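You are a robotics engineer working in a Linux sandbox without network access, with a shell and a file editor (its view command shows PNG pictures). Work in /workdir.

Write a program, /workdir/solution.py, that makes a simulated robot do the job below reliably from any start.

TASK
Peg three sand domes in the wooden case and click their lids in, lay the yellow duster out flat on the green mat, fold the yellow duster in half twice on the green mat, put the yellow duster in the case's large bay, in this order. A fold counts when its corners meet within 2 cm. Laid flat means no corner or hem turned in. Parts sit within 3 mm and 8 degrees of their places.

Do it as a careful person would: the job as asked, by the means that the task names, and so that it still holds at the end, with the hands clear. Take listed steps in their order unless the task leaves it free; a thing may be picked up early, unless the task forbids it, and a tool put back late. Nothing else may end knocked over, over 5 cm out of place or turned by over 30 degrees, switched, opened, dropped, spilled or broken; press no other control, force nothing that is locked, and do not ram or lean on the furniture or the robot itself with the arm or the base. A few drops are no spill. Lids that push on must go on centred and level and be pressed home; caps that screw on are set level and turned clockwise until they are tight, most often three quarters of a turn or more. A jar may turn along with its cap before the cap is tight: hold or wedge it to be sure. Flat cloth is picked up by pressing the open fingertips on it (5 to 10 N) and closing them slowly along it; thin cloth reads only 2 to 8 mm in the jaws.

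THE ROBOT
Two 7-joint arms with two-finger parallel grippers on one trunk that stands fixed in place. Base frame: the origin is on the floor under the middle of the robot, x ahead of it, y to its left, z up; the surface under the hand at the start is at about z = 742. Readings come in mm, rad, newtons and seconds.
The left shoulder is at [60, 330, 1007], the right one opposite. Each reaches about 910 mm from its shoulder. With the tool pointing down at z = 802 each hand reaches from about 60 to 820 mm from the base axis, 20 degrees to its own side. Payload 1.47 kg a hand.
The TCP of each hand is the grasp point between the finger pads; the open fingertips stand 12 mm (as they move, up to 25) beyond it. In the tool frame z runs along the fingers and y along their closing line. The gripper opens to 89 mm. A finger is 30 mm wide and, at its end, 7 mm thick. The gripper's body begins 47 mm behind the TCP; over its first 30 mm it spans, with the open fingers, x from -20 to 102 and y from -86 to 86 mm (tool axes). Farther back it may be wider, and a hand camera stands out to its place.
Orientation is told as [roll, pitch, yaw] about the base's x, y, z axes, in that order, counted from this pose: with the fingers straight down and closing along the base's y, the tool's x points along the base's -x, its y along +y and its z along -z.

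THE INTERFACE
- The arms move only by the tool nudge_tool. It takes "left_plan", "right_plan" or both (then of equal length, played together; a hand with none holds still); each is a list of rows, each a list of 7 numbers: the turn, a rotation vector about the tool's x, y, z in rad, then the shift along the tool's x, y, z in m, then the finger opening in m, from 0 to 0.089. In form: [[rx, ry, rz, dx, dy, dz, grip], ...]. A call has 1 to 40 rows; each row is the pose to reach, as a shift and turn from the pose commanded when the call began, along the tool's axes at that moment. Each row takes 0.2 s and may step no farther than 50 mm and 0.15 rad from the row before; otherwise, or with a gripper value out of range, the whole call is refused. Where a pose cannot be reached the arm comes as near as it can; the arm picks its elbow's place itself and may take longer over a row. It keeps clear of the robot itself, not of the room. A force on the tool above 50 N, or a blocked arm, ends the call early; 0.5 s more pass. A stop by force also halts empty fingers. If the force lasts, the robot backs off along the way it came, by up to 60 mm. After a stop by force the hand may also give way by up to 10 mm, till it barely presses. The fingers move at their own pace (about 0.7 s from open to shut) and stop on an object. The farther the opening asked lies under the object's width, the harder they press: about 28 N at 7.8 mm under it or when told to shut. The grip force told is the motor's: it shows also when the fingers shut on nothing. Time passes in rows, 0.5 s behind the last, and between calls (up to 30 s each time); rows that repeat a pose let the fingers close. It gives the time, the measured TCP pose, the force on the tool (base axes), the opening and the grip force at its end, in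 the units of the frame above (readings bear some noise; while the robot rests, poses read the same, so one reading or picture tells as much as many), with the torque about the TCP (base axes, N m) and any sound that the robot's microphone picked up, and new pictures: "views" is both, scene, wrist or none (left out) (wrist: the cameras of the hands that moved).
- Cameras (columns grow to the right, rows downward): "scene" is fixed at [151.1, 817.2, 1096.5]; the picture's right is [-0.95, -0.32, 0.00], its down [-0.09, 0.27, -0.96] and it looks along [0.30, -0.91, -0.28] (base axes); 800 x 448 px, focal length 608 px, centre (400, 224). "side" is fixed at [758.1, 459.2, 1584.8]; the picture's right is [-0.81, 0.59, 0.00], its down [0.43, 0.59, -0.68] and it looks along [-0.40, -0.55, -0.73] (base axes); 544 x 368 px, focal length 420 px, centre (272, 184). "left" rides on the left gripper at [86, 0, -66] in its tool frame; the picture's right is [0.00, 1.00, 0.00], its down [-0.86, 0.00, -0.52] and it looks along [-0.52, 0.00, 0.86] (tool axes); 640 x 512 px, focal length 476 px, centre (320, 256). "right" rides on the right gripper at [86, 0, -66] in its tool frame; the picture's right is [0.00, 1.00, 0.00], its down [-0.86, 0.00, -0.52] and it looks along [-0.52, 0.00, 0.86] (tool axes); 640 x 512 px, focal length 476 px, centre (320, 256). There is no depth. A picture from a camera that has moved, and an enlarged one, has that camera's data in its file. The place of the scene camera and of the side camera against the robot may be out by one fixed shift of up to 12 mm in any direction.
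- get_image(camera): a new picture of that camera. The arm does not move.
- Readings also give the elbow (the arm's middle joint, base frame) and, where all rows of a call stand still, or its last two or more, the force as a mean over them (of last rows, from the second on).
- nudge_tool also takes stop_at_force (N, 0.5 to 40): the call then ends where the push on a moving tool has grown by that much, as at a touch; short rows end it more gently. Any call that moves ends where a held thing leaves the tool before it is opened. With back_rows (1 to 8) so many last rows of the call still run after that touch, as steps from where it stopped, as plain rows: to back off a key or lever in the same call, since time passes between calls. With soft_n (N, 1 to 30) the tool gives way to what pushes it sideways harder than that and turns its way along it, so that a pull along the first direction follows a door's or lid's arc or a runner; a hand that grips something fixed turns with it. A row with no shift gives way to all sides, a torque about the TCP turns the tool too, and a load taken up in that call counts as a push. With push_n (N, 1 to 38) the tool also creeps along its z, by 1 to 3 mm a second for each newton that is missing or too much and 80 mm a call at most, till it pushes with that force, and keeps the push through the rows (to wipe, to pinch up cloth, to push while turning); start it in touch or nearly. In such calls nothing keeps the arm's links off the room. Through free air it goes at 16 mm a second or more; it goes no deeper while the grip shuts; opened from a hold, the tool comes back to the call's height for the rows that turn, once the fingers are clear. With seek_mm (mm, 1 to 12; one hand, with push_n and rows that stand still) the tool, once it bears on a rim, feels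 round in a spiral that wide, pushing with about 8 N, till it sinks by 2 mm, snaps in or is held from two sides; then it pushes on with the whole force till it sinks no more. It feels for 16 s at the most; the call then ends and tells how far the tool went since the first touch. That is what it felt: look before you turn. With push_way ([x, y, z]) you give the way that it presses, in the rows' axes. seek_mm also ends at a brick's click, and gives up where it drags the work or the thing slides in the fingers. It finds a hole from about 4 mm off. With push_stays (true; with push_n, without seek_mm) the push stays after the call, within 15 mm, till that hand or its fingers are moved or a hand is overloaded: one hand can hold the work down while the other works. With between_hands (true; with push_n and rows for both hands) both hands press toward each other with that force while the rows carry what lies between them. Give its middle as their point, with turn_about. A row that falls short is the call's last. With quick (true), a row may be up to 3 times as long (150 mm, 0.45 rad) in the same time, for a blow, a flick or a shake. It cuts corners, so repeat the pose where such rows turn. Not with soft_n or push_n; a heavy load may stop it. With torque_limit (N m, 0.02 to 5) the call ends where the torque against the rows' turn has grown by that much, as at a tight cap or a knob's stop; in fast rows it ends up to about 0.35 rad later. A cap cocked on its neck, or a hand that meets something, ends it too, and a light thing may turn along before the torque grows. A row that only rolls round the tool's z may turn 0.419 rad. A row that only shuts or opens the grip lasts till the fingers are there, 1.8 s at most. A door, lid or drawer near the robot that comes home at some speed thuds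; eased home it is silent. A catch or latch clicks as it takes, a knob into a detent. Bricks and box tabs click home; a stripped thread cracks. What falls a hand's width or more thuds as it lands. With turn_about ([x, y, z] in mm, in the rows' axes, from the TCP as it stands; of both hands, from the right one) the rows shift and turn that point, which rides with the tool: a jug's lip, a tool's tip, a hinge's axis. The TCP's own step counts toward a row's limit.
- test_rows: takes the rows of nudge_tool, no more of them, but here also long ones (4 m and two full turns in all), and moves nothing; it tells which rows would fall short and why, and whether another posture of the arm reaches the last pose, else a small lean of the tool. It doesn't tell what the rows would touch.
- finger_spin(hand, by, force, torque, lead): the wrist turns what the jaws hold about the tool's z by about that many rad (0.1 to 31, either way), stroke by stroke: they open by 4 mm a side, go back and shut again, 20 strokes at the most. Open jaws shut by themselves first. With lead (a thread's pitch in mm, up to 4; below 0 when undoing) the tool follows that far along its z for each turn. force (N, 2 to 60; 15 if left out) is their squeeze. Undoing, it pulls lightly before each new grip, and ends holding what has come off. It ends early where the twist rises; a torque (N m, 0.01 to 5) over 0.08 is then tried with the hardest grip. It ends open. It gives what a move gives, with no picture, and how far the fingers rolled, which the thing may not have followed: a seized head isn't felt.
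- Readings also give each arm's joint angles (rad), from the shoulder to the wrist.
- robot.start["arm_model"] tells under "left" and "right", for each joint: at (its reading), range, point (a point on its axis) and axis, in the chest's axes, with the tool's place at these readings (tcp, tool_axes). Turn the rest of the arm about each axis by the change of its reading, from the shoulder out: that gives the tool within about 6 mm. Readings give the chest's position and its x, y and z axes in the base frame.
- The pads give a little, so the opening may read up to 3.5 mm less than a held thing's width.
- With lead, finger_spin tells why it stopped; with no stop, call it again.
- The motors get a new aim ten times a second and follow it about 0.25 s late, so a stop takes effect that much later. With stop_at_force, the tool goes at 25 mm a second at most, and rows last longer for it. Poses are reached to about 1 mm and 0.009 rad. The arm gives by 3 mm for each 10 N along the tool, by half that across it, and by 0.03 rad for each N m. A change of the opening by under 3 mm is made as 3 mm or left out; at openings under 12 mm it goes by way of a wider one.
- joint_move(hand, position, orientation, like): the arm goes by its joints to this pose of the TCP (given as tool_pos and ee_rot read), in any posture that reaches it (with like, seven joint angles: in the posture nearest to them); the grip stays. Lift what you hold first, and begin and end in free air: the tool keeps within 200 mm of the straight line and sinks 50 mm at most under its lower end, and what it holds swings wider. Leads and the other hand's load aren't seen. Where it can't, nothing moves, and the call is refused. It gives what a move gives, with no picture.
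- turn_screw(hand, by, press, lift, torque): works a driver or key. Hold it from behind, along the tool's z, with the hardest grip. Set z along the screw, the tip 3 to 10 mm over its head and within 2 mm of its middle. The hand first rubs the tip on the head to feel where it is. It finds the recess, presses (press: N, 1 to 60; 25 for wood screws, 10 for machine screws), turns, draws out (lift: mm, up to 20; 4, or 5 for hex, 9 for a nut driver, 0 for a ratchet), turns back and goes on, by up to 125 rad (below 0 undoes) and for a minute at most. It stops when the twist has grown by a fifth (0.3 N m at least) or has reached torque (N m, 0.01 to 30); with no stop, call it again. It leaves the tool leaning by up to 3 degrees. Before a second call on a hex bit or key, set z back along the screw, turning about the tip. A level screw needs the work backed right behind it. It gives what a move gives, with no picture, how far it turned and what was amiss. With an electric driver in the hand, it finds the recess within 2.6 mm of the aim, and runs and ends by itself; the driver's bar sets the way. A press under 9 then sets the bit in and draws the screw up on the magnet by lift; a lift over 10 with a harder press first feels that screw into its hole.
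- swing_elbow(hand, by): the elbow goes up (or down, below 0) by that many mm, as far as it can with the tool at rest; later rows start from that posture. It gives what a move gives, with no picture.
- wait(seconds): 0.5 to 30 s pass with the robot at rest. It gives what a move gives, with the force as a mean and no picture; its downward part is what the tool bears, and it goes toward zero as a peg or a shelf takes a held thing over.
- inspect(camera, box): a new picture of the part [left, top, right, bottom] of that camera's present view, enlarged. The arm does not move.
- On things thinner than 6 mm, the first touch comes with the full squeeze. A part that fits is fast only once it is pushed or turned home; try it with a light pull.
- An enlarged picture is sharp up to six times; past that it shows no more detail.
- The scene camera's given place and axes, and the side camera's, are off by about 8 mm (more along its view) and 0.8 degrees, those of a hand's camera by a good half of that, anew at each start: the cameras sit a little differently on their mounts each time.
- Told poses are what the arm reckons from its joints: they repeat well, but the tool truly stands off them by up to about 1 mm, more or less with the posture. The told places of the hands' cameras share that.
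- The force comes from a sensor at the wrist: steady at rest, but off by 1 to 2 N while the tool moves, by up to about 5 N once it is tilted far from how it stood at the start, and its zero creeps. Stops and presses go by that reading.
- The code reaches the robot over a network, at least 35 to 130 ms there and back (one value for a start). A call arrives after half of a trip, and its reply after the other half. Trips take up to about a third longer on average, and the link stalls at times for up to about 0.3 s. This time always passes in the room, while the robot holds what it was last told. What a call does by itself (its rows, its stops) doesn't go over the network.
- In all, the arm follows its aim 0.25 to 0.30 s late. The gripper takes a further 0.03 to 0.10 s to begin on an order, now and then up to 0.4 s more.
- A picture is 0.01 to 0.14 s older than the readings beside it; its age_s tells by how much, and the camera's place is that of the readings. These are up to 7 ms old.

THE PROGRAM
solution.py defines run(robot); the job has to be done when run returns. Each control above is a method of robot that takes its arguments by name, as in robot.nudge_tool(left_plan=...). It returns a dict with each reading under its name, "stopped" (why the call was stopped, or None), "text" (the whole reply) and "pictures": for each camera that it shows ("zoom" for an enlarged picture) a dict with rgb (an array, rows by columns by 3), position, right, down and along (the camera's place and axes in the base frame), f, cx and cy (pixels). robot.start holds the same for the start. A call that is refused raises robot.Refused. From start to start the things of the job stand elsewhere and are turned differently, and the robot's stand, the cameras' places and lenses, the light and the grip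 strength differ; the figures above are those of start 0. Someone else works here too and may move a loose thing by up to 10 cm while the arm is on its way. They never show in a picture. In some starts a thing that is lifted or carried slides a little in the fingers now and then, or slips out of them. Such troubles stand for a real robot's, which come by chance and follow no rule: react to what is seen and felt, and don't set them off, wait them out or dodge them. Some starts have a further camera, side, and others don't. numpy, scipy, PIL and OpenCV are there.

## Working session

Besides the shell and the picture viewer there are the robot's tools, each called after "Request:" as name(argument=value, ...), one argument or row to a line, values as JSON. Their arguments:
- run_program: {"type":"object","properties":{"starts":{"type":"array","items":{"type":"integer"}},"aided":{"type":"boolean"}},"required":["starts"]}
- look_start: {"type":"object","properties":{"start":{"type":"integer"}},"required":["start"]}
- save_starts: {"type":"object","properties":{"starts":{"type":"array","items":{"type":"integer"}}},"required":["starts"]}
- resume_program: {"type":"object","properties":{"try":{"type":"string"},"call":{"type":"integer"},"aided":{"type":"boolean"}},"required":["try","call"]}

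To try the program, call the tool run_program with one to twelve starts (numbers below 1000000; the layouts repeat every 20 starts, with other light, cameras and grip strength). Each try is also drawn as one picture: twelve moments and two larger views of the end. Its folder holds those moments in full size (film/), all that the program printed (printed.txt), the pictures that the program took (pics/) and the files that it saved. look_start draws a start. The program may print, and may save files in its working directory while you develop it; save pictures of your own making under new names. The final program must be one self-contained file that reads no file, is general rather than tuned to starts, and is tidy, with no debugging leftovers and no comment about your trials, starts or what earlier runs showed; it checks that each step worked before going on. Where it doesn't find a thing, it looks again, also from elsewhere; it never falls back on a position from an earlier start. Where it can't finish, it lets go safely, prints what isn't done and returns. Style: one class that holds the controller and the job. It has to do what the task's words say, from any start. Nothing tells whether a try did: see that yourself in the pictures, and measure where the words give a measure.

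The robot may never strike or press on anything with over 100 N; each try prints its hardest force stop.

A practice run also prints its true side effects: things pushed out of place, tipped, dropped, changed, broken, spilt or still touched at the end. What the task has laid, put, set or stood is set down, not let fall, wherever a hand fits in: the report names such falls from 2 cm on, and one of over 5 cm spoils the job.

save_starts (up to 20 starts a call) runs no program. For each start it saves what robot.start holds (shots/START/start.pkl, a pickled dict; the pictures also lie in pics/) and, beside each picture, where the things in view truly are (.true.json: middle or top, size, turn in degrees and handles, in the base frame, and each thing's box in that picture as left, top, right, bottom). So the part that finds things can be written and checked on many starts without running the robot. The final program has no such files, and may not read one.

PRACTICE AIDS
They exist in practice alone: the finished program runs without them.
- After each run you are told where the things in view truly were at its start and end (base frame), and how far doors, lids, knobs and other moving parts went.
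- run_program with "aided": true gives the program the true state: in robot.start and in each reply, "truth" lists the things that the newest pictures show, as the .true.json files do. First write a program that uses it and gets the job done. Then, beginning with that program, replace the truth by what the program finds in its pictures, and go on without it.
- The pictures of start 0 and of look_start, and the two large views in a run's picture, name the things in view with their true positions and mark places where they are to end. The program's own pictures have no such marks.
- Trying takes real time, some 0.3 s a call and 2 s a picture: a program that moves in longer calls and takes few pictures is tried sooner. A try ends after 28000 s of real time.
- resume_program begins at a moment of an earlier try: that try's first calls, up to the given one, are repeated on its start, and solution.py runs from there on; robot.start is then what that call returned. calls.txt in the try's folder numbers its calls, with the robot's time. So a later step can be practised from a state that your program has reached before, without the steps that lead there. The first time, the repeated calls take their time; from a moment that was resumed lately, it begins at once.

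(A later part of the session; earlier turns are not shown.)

```bash
cd /workdir; cat src/e_cloth.py
```

```text
    # ------------------------------------------------------------------ the duster: looking and pinching

    def rest_pose(self, hand):
        place = np.array([480, self.case[1] + 290, 1040] if hand == 'left' else [560, self.wall + 230, 1040])
        return place, np.array([self.easy_yaw(hand, place), 0, 0]), 89

    def find_duster(self, name='top'):
        """Looks down on the mat beside the case, and again from elsewhere until the whole duster shows."""
        over = np.array([self.near_x + 180, self.case[1] - 305])
        for attempt in range(5):
            pose = self.view_pose('right', at(over, TABLE), 560, -1.5 * np.pi)
            self.travel({'left': self.rest_pose('left'), 'right': (*pose, 89)}, 860)
            for h in HANDS:
                self.tidy_arm(h)
            self.open_wide('right')
            shape = self.duster_shape(self.picture('right', name))
            self.cloth_truth()  #dbg
            if shape is not None and shape.cut is None:
                return shape
            self.log('look again', None if shape is None else shape.cut)  #dbg
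            aim = shape.cut if shape is not None else self.case[:2] + [100 * attempt - 100, -100]
            over = over + unit(aim - over) * 90
        raise Trouble('the duster is not to be seen whole')

    @staticmethod
    def spot(xy, ridge, inward, opening=40, play=0.0, neat=False, deeper=None, most=np.inf):
        """A place to pinch: the way its ridge will run (give or take play) and the way into the cloth. In a neat
        pinch the inner finger stays put, and the ridge is spread out afterwards. The spot moves by deeper for each
        mm more of opening; a pinch thicker than most has caught a second layer."""
        return SimpleNamespace(xy=xy, ridge=ridge, inward=inward, opening=opening, play=play, neat=neat, most=most,
                               deeper=inward / 2 if deeper is None else deeper, shut=xy + neat * inward * opening / 2)

    def pinch_poses(self, hand, spot):
        """The ways in which a hand can stand on a spot with its fingers' faces along the spot's ridge."""
        found, easy = [], self.easy_yaw(hand, spot.xy)
        floor = min(self.ground(spot.xy, 0), CASE_FLOOR)
        tips = UP * tip_length(spot.opening)
        fingers = tips + [[x, s * (spot.opening / 2 + y), z] for x in (-16, 16) for s in (-1, 1) for y, z in ((8, 0), (20, -25))]
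        for half_turn, off in itertools.product((0, 1, -1), (0, 0.25, -0.25, 0.5, -0.5, 0.8, -0.8, 1.2, -1.2, 1.57)):
            if abs(off) <= spot.play:
                yaw = easy + wrap(spot.ridge - easy, np.pi) + half_turn * np.pi + off
                pose = self.best_pose(hand, at(spot.xy, floor), yaw, leans=np.outer(np.arange(-12, 16) * -0.05, heading(yaw)))
                pose.cost = 2 * pose.cost + abs(off) + 0.15 * abs(yaw - easy)
                axes = axes_of(pose.attitude)
                pose.place = pose.place + axes @ (FINGERTIP - tips)
                outer = pose.place + fingers @ axes.T
                if pose.lack < 6 and (self.ground(outer[:, :2], 6) <= np.maximum(outer[:, 2], floor)).all():
                    found.append(pose)
        return sorted(found, key=lambda pose: pose.cost)[:5]

    def hover(self, openings, ways, clear=45):
        """Brings the hands over the first poses of their ways, ready to follow them."""
        self.travel({h: (*self.free_pose(h, way[0].place + UP * clear, way[0].attitude), openings[h]) for h, way in ways.items()}, 850)
        for h, way in ways.items():
            self.mind_elbow(h, [(pose.place, pose.attitude) for pose in way] + [(way[-1].place + UP * 60, way[-1].attitude)])

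    def press(self, hands, force):
        """Lowers fingertips that stand just over the cloth until they press on it."""
        for _ in range(3):
            self.shift(hands, 0, push_n=force, hold=3)
            hands = [h for h in hands if self.read(h, 'wrist_force')[2] < 0.65 * force]
            if not hands:
                return

    def work_fingers(self, openings, drifts, force):
        """Slowly opens or shuts fingertips that press on the cloth, while each hand moves by its drift. The fingers
        grow longer as they shut, so the hands make up for that."""
        steps = int(max(abs(opening - self.grip[h]) for h, opening in openings.items()) // 6.5) + 1
        ways = {}
        for h, opening in openings.items():
            first, along = self.grip[h], axes_of(self.attitude[h])[:, 2] * (1 if opening > self.grip[h] else 0.7)
            ways[h] = [(self.place[h] + drifts[h] * (w - first) / (opening - first) + along * (tip_length(first) - tip_length(w)), None, w)
                       for w in np.maximum(np.linspace(first, opening, steps + 1)[1:], 12)]
        self.play(ways, hold=1, push_n=force)

    def gather(self, poses, openings, drifts, force=7):
        """Presses the open fingertips down at these poses, shuts them slowly and lifts them a little. Meanwhile each
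        hand moves by its drift times the way of a finger."""
        hands = list(poses)
        self.play({h: [(pose.place + UP * 25, pose.attitude, openings[h]), (pose.place + UP * 5, None, None)]
                   for h, pose in poses.items()}, step=25)
        self.press(hands, force)
        self.say('press', hands)  #dbg
        with suppress(Slipped):
            self.work_fingers(dict.fromkeys(hands, 12), {h: drifts[h] * (openings[h] - 12) / 2 for h in hands}, force)
        self.say('worked', hands)  #dbg
        stalled = hands
        for drift, opening in ((5, 7), (0, 0), (0, 0)):
            with suppress(Slipped):
                self.play({h: [(self.place[h] + UP * 3 + drifts[h] * drift, None, opening), (None, None, None), (None, None, 0)]
                           for h in stalled})
            self.say('shut', stalled)  #dbg
            stalled = [h for h in stalled if self.read(h, 'finger_force') < 14 and self.read(h, 'width') > 5]
            if not stalled:
                break
        self.lift(hands, 25)
        self.say('lifted', hands)  #dbg

    def pinch(self, spots, ways, clear=45, tries=4):
        """Pinches up a ridge of cloth at each spot. A hand that misses tries again with a larger bite, and one that
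        has caught two layers with a smaller one."""
        hands, places = list(spots), {h: ways[h][0].place for h in spots}
        self.hover({h: spots[h].opening for h in hands}, ways, clear)
        for h, spot in spots.items():
            spot.outer = -np.sign(axes_of(ways[h][0].attitude)[:2, 1] @ spot.inward)
        for attempt in range(tries):
            self.gather({h: SimpleNamespace(place=places[h], attitude=ways[h][0].attitude) for h in hands},
                        {h: spots[h].opening for h in hands}, {h: -self.outward(h, spots[h]) * spots[h].neat for h in hands})
            widths = {h: self.read(h, 'width') for h in hands}
            hands = [h for h in hands if widths[h] < 1.8 or (widths[h] > spots[h].most and attempt < 2)]
            if not hands:
                return
            self.log('MISS', hands, widths)  #dbg
            held = {h: spots[h] for h in (hands if attempt < tries - 1 else spots) if self.holds(h)}
            if held:
                self.shift(held, -UP * 24, step=13)
                self.spread(held)
            for h in hands:
                bite = -8 if widths[h] >= 1.8 else 8 if spots[h].opening >= 40 else 5
                spots[h].opening, places[h] = spots[h].opening + bite, places[h] + at(spots[h].deeper * bite, 0)
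        self.lift(list(spots), 45)
        raise Trouble('a pinch missed')

    def outward(self, hand, spot):
        """The level way from the inner finger to the outer one."""
        return at(unit(axes_of(self.attitude[hand])[:2, 1]), 0) * spot.outer

    def lift(self, hands, by):
        """Raises the hands, also where something slips from them on the way."""
        ways = {h: [(*self.free_pose(h, self.place[h] + UP * by, self.attitude[h]), None)] if by > 30
                else [(self.place[h] + UP * by, None, None)] for h in hands}
        for _ in range(3):
            with suppress(Slipped):
                return self.play(ways, step=15)

    def holds(self, hand):
        return self.grip[hand] < 5 and self.read(hand, 'width') > 0.6

    def spread(self, spots, sweep=0):
        """Undoes pinches: the fingers press and open, in a neat pinch the outer one alone, and move outward by sweep."""
        self.press(spots, 4)
        openings = {h: spot.opening + 8 for h, spot in spots.items()}
        self.work_fingers(openings, {h: self.outward(h, spot) * (spot.neat * openings[h] / 2 + sweep) for h, spot in spots.items()}, 4)
        self.say('spread', spots)  #dbg

    def canted(self, hand, tip, outward):
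        """A pose with the fingertips at tip, and the outer one a little lower than the inner where the arm allows."""
        yaw, lean = self.attitude[hand][0], self.attitude[hand][1:]
        leans = np.outer(np.arange(-15, 16) * 0.05, heading(yaw)) - 0.02 * outward[:2]
        pose = self.best_pose(hand, tip, yaw, leans[norm(leans - lean).argmin()], leans)
        return pose if pose.lack < 10 else self.best_pose(hand, tip, yaw, lean)

    def release(self, spots, onward=None):
        """Lets go of cloth that lies. Either the ridges are tipped over by that much in the way of the drag, or the
        hands land inward, so that the loose corners trail under the outer fingers, and these spread the ridges out."""
        if onward is None:
            sweep, out = 14, {h: self.outward(h, spot) for h, spot in spots.items()}
            self.carry_cloth({h: [self.canted(h, at(self.fingertip(h) - out[h] * sweep, TABLE + 5), out[h])] for h in spots}, step=7)
            self.true_corners('landed')  #dbg
            self.spread(spots, sweep)
        else:
            self.shift(spots, -UP * 10, step=7)
            self.play({h: [(None, None, 20), (self.place[h] + UP * 6, None, None),
                           (*self.free_pose(h, self.place[h] + at(onward, 9), self.attitude[h]), None)] for h in spots}, step=14)
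        self.lift(list(spots), 45)

    def let_go(self):
        """Lays whatever cloth the hands still hold on the mat, opens them and lifts them clear."""
        for _ in range(4):
            try:
                if self.read('right', 'elbow')[1] < self.wall + 145:
                    self.shift(['right'], np.array([50.0, 30, 5]), step=20)
                holding = [h for h in HANDS if self.holds(h)]
                if len(holding) == 1 and self.fingertip(holding[0])[2] > TABLE + 120:
                    other = HANDS[holding[0] == 'left']
                    self.travel({other: self.rest_pose(other)}, 860)
                    above = at([self.near_x + 170, self.left_y - 130], self.fingertip(holding[0])[2])
                    self.carry_cloth({holding[0]: [self.best_pose(holding[0], above, self.attitude[holding[0]][0])]}, step=35)
                if holding:
                    tips = {h: self.fingertip(h) for h in holding}
                    self.carry_cloth({h: [self.best_pose(h, at(tip, self.ground(tip[:2], 25) + 20), self.attitude[h][0], self.attitude[h][1:])]
                                      for h, tip in tips.items()}, step=35)
                    self.shift(holding, 0, grip=30, hold=1)
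                for h in HANDS:
                    if self.fingertip(h)[2] < TABLE + 80:
                        self.lift([h], 60)
                return self.travel({'left': self.rest_pose('left')}, 860)
            except Trouble as trouble:
                self.log('TROUBLE again', trouble)  #dbg
        self.shift(HANDS, UP * 20, grip=30, hold=1)

    # ------------------------------------------------------------------ the duster: laying

    def lay_by_one(self, spot):
        """Hangs the duster from one spot and drags it out on the mat, so that a corner trails on the left.
        Gives the place where the hand let go, or None if the spot is out of reach."""
        start, end = np.array([self.near_x + 50, self.left_y - 15]), np.array([self.near_x + 290, self.left_y - 360])
        best = None
        for pose in self.pinch_poses('right', spot):
            yaw = pose.attitude[0]
            turn = np.clip(self.easy_yaw('right', end) - yaw, -1, 1)
            way = [self.best_pose('right', tip, yaw + turn * s) for s, tip in
                   ((0.2, at(spot.xy, TABLE + 230)), (1, at(start, TABLE + 455)),
                    (1, at((start + end) / 2, TABLE + 230)), (1, at(end, TABLE + 18)))]
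            cost = pose.cost + sum(p.cost for p in way) / 4
            if max(p.lack for p in way) < 15 and (best is None or cost < best[0]):
                best = cost, pose, way
        if best is None:
            return None
        _, pose, way = best
        self.pinch({'right': spot}, {'right': [pose] + way}, clear=90)
        self.play({'right': [(p.place, p.attitude, None) for p in way[:2]]}, hold=2)
        self.play({'right': [(p.place, p.attitude, None) for p in way[2:]]}, step=38)
        self.say('laid', ['right'])  #dbg
        self.release({'right': spot}, unit(end - start) * 22)
        return end

    @staticmethod
    def lay(end, drag, length, longest, tip=None, from_left=False):
        """A two-handed lay: where it ends, whether it is dragged away from the robot (1) or towards it (-1), the
        length that hangs below the hands, the most that may lie between them, and how far the pinches are tipped over."""
        return SimpleNamespace(end=np.array(end), drag=np.array([drag, 0.0]), length=length, longest=longest, tip=tip, from_left=from_left)

    @staticmethod
    def stations(held, lay, span):
        """The stations from the pinch up to where the cloth hangs, and from there down to where it lies and up again."""
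        middle, angle = (held['left'] + held['right']) / 2, bearing(held['left'] - held['right'])
        turn = wrap(np.pi / 2 - angle)
        end = lay.end - [0, span / 2 * lay.from_left]
        hang = end - lay.drag * (lay.length + 30)
        up = [(middle + (hang - middle) * onward ** 2, angle + turn * onward, TABLE + 25 + lay.length * rise, turn * onward)
              for onward, rise in ((0.25, 0.34), (0.5, 0.68), (0.75, 1), (1, 1))]
        down = [(hang + (end - hang) * s, angle + turn, TABLE + height, turn) for s, height in
                ((0, lay.length + 22), (0.33, lay.length * 0.7), (0.66, lay.length * 0.36), (0.9, 30), (1, 13 if lay.tip else 20))]
        return up, down + [(end + lay.drag * (lay.tip or 0), angle + turn, TABLE + 70, turn)]

    def pair_way(self, hand, yaw, stations, span):
        """A hand's poses at stations (middle, direction from right to left, height, turn from the pinch)."""
        return [self.best_pose(hand, at(middle + SIGN[hand] * heading(angle) * span / 2, z), yaw + turn) for middle, angle, z, turn in stations]

    def plan_pair(self, spots, lay=None):
        """Chooses how two hands stand on their spots so that both can follow the whole lay; None if they cannot."""
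< truncated lines 243-280 >
... HANDS)  #dbg
            span = max(slack, norm(self.fingertip('left') - self.fingertip('right')) - 8)
        down = self.stations(held, lay, span)[1]
        self.mind_elbow('right', [(pose.place, pose.attitude) for pose in self.pair_way('right', yaws['right'], down, span)])
        follow(down[:1], hold=2)
        if self.mode['film']: self.picture('left', 'hang'); self.picture('right', 'hang'); self.cloth_truth()  #dbg
        follow(down[1:-1], step=32)
        self.say('laid', HANDS)  #dbg
        self.release(spots, lay.tip and lay.drag * lay.tip)

    def both_ways(self, a, b):
        """Two places as (left hand's, right hand's), the likelier order first."""
        middle = (a.point + b.point) / 2
        across = perp(sum(unit(middle - self.shoulder[h][:2]) for h in HANDS))
        return [(a, b), (b, a)][::1 if (a.point - b.point) @ across > 0 else -1]

    # ------------------------------------------------------------------ the duster: unfolding

    def tip_near(self, shape, index):
        """The outline's tip at this index, or a blunt one made there."""
        point = shape.line[index]
        near = [t for t in shape.tips if norm(t.point - point) < 22]
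        if not near:
            near = [SimpleNamespace(index=index, point=point, real=0.0, blunt=10.0, inward=unit(shape.centre - point))]
            shape.tips += near
        return min(near, key=lambda t: norm(t.point - point))

    def plan_ends(self, shape, head):
        """A lay by the corner that trailed behind one hand and by the duster's other end."""
        first = self.tip_near(shape, np.argmax(norm(shape.line - head)))
        last = self.tip_near(shape, np.argmax(norm(shape.line - first.point)))
        for left, right in self.both_ways(first, last):
            across = unit(left.point - right.point)
            spots = {h: self.spot(t.point + unit(t.inward + s * across) * 28, bearing(across), s * across, play=1.57)
                     for h, t, s in (('left', left, -1), ('right', right, 1))}
            plan = self.plan_pair(spots, self.lay([self.near_x + 25, self.left_y - 20], -1, 0.92 * SIDE, 1.35 * SIDE, 22, True))
            if plan:
                plan.likely = [(np.array([1, 0]), 1.0)] + [
                    (unit([-0.3, s]), 0.8 if t is first else 0.35) for t, s in ((left, 1), (right, -1))]
                return plan
        return None

    def plan_hem(self, shape, likely, over):
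        """A lay by two neighbouring corners. The outline's tips may be where a fold meets a hem; likely tells in
        which ways the last lay has put true corners outermost, and how surely."""
        openness = np.clip((shape.area / DUSTER.prod() - 0.5) / 0.3, 0.25, 0.8)
        known = [(self.tip_near(shape, np.argmax(shape.line @ way)), value) for way, value in likely]
        for tip in shape.tips:
            tip.trust = max([openness * tip.real] + [value + 0.3 * tip.real for t, value in known if t is tip])
        found = []
        for a, b in itertools.permutations(shape.tips, 2):
            between = np.roll(shape.line, -a.index, 0)[:(b.index - a.index) % len(shape.line)]
            chord = norm(b.point - a.point)
            if 0.6 * SIDE < chord < 1.12 * SIDE and 2 * len(between) < 1.4 * chord:
                bow = abs(cross(between - a.point, unit(b.point - a.point))).max()
                found.append((a.trust + b.trust - bow / 80 - max(abs(chord - 0.97 * SIDE) - 20, 0) / 100, a, b))
        for score, a, b in sorted(found, key=lambda f: -f[0]):
            self.log('hem', np.round(a.point), np.round(b.point), round(score, 2), round(a.real, 1), round(b.real, 1))  #dbg
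            inward = perp(unit(b.point - a.point))
            plans = [self.plan_drag(left, right, inward, over, 3.2 if openness < 0.3 else np.inf) for left, right in self.both_ways(a, b) if score > 0.7]
            if any(plans):
                return min(filter(None, plans), key=lambda plan: plan.cost + 0.5 * plan.lay.drag[0])
        return None

    def plan_drag(self, left, right, inward, over, most):
        """A lay with the hem ahead, and with the same face up unless the duster is to be turned over."""
        across = unit(left.point - right.point)
        onward = np.sign(cross(across, inward)) * (-1 if over else 1)
        spots = {'left': self.corner_spot(left, -across, inward, most), 'right': self.corner_spot(right, across, inward, most)}
        x = self.near_x + 15 + 30 * over if onward < 0 else max(self.near_x - 25, self.mat[0] + 20) + SIDE + 15 - 30 * over
        plan = self.plan_pair(spots, self.lay([x, self.left_y - SIDE / 2 - 22], onward, SIDE - 15, SIDE - 20, 50 if over else None))
        if plan:
            plan.likely = [(unit([-onward, s]), 0.7) for s in (0.8, -0.8)] + [
                (unit([onward, s]), min(0.4, 0.4 * tip.trust)) for tip, s in ((left, 1), (right, -1))]
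        return plan

    def corner_spot(self, tip, along, inward, most):
        if tip.real > 0.5:
            return self.spot(tip.corner + along * 30 + inward * 15, bearing(inward), along, 40, 0.5, True, along / 2 + 0.7 * inward, most)
        into = unit(2 * tip.inward + inward + along)
        return self.spot(tip.point + into * 32, bearing(perp(into)), into, play=1.2, neat=True)

    def single_spots(self, shape, anywhere):
        """Spots to hang the duster from: the outline's far tips, unless anywhere will do, then any part of its rim."""
        for tip in sorted(shape.tips, key=lambda t: -norm(t.point - shape.centre) * self.random.uniform(0.6, 1)) * (not anywhere):
            yield self.spot(tip.point + tip.inward * 26, bearing(tip.inward), tip.inward, play=1.57)
        for point in self.random.permutation(shape.line[::15]):
            inward = unit(shape.centre - point)
            yield self.spot(point + inward * 26, bearing(inward), inward, play=1.57)

    def pull_hem(self, square, way):
        """Presses two fingertips on the corners of the far hem (way 1) or the near one (-1), and draws them outward
        and apart. Tells whether they were in reach."""
        k = int(np.argmax((square.corners + np.roll(square.corners, -1, 0))[:, 0] * way))
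        corners = np.roll(square.corners, -k, 0)
        inward = perp(unit(corners[1] - corners[0]))
        ends = [SimpleNamespace(point=p, blunt=b) for p, b in zip(corners[:2], np.roll(square.blunt, -k))]
        left, right = self.both_ways(*ends)[0]
        across = unit(left.point - right.point)
        spots = {h: self.spot(end.point + unit(inward - s * across) * (17 + end.blunt), bearing(inward), inward, 0, play=0.8)
                 for h, end, s in (('left', left, 1), ('right', right, -1))}
        plan = self.plan_pair(spots)
        if plan is None:
            return False
        room = corners[:2, 0].min() - self.near_x + 5 if way < 0 else self.near_x + 410 - corners[:2, 0].max()
        onward = -inward * np.clip(room, 0, 75)
        apart = across * (max(square.sides[k - 2] - square.sides[k], 0) + left.blunt + right.blunt + 8) / 2
        for h, s in zip(HANDS, (1, -1)):
            attitude = plan.ways[h][0].attitude
            plan.ways[h].append(self.best_pose(h, at(spots[h].xy + onward + s * apart, TABLE), attitude[0], attitude[1:],
                                               np.outer(np.arange(-15, 16) * 0.05, heading(attitude[0]))))
        self.hover(dict.fromkeys(HANDS, 0), plan.ways)
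        self.play({h: [(start.place + UP * 5, start.attitude, None)] for h, (start, _) in plan.ways.items()}, step=22)
        self.press(HANDS, 4)
        self.say('press', HANDS)  #dbg
        self.play({h: [(self.place[h] + end.place - start.place, end.attitude, None)] for h, (start, end) in plan.ways.items()},
                  step=12, hold=1, push_n=4)
        self.say('pulled', HANDS)  #dbg
        self.lift(HANDS, 45)
        return True

    def short_lines(self, square):
        """Lines across the duster: where they leave its outline, the length that they lack, and whether they run along
        the weave. Those that lack the most come first."""
        a, b, c, d = square.corners
        shares = np.linspace(0.045, 0.955, 5)[:, None]
        longer = square.sides[::2].max() > square.sides[1::2].max()
        lines = [(a, c, norm(c - a) + 3, False), (b, d, norm(d - b) + 3, False)]
        for (p, q, r, s), length in zip(((a, b, d, c), (b, c, a, d)), DUSTER[::1 if longer else -1]):
            lines += [(u, v, length, True) for u, v in zip(p + shares * (q - p), r + shares * (s - r))]
        found = []
        for u, v, length, straight in lines:
            near = square.line[abs(cross(square.line - u, unit(v - u))) < 5]
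            if len(near) > 1:
                ends = near[[(near @ (v - u)).argmin(), (near @ (v - u)).argmax()]]
                found.append((ends, length - norm(ends[1] - ends[0]), straight))
        self.log('lacks', [round(f[1]) for f in found])  #dbg
        return sorted((line for line in found if line[1] > 8), key=lambda line: -line[1])

    def plan_strokes(self, ends, hold, start, beyond):
        """The hands' poses near both ends of a line: where they hold the duster down, and from where to where they
        stroke it outward. None if there is no room for them."""
        ends = min((dict(zip(HANDS, ends[::way])) for way in (1, -1)), key=lambda e: sum(norm(e[h] - self.shoulder[h][:2]) ** 4 for h in HANDS))
        points, yaws, self.end = {}, {}, dict.fromkeys(HANDS, 0)
        for h, other in (HANDS, HANDS[::-1]):
            out, easy = unit(ends[h] - ends[other]), self.easy_yaw(h, ends[h])
            clear = [xy for xy in ends[h] + np.linspace(-20, beyond, 12)[:, None] * out if self.ground(xy, 24) == TABLE and xy[0] > self.mat[0] + 10]
            if not clear:
                return None
            places = ends[h] - hold * out, ends[h] - start * out, clear[-1]
            points[h] = np.array([at(xy, TABLE) for xy in places] + [at(places[0], TABLE + 80), at(places[2], TABLE + 40)])
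            yaws[h] = easy + wrap(bearing(perp(out)) - easy, np.pi)
        try:
            return {h: way[:3] for h, way in self.stance(points, yaws).items()}
        except Trouble:
            return None

    def stroke(self, ways, pressed):
        """Each hand in turn strokes outward while the other holds the duster down. Across the weave, where cloth
        gives, the fingertips only brush it and then pat it."""
        self.hover(dict.fromkeys(HANDS, 0), ways)
        for h, other in (HANDS, HANDS[::-1]):
            start, end = ways[h][1:]
            self.play({g: [(pose.place + UP * z, None, None) for z in (35, 6)] for g, pose in ((h, start), (other, ways[other][0]))}, step=25)
            self.press(HANDS, 3)
            self.press([other], 8)
            self.say('held', HANDS)  #dbg
            if pressed:
                self.shift([h], end.place - start.place, step=10, hold=1, push_n=3)
            else:
                self.shift([h], UP * 3)
                self.shift([h], end.place - start.place, step=12)
                self.press([h], 3)
            self.say('stroked', HANDS)  #dbg
            self.lift(HANDS, 30)

    def brush(self, square):
        """Strokes outward over both ends of the duster's shortest line, to open what is turned in on top there.
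        Tells whether there was such a line."""
        for ends, lack, straight in self.short_lines(square):
            start = np.clip(lack + 25, 45, 75)
            ways = self.plan_strokes(ends, max(start, 60), start, min(lack + 8, 50) if straight else min(lack - 8, 40))
            if ways:
                self.log('line', np.round(ends).tolist(), round(lack), straight)  #dbg
                self.stroke(ways, straight)
                return True
        return False

    @staticmethod
    def flaw(square):
        """By how many mm the outline falls short of that of a flat rectangle."""
        if square is None:
            return np.inf
        return max(square.wavy, square.blunt.max() - 2, abs(square.sides[:2] - square.sides[2:]).max() / 2, square.skew / 5,
                   DUSTER.sum() + 4 - square.sides.sum() / 2)

    def flatten(self, likely):
        """Works the duster open by turns of hanging and dragging it, then smooths it; gives its outline. What stays
        turned in is underneath, and comes on top when the duster is turned over."""
        head, chores, before = None, [], np.inf
        hangs = closed_lays = open_lays = 0
        for turn in range(self.mode['rounds']):
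            try:
                shape = self.find_duster()
                square = self.square_of(shape)
                flaw = self.flaw(square)
                self.log('ROUND after %.0f' % flaw, 'area', round(shape.area), square and ('sides', np.round(square.sides).tolist(), 'wavy', round(square.wavy), 'blunt', np.round(square.blunt).tolist(), 'skew', round(square.skew)))  #dbg
                if flaw < 7 + min(open_lays + 2 * (not chores), 4):
                    if square.centre[0] < self.near_x + 205 or not self.pull_hem(square, -1):
                        return square
                    self.log('DO nearer')  #dbg
                    continue
                if chores[:1] == ['again'] and flaw > before - 3:
                    chores = [chore for chore in chores if chore != 'again']
                done, before = False, flaw
                while chores and flaw < 65 and not done:
                    chore = chores.pop(0)
                    done = self.brush(square) if chore in ('stroke', 'again') else (chore > 0 or flaw < 25) and self.pull_hem(square, chore)
                if done:
                    self.log('DO', chore)  #dbg
                    continue
                closed_lays = 0 if shape.area > 0.7 * DUSTER.prod() else closed_lays
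                open_lays = open_lays + 1 if flaw < 45 else 0
                if head is not None:
                    plan, slack = self.plan_ends(shape, head), 25
                else:
                    plan, slack = self.plan_hem(shape, likely, open_lays % 3 == self.mode['over']) if closed_lays < 2 else None, 4
                self.log('DO', 'one' if plan is None else 'hem%+d' % plan.lay.drag[0] + ' over' * bool(plan.lay.tip) if head is None else 'ends')  #dbg
                hem, head, likely, chores = head is None, None, [], []
                if plan:
                    closed_lays += hem
                    self.lay_by_two(plan, slack)
                    likely, strokes = plan.likely, ['stroke', 'again', 'again']
                    chores = strokes + [1, -1] if plan.lay.tip else [1] + strokes + [-1] if plan.lay.drag[0] < 0 else []
                else:
                    hangs, closed_lays = hangs + 1, 0
                    head = next((end for end in map(self.lay_by_one, self.single_spots(shape, hangs % 2 == 0)) if end is not None), None)
            except Trouble as trouble:
                self.log('TROUBLE', trouble)  #dbg
                self.let_go()
        raise Trouble('the duster does not come flat')
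```

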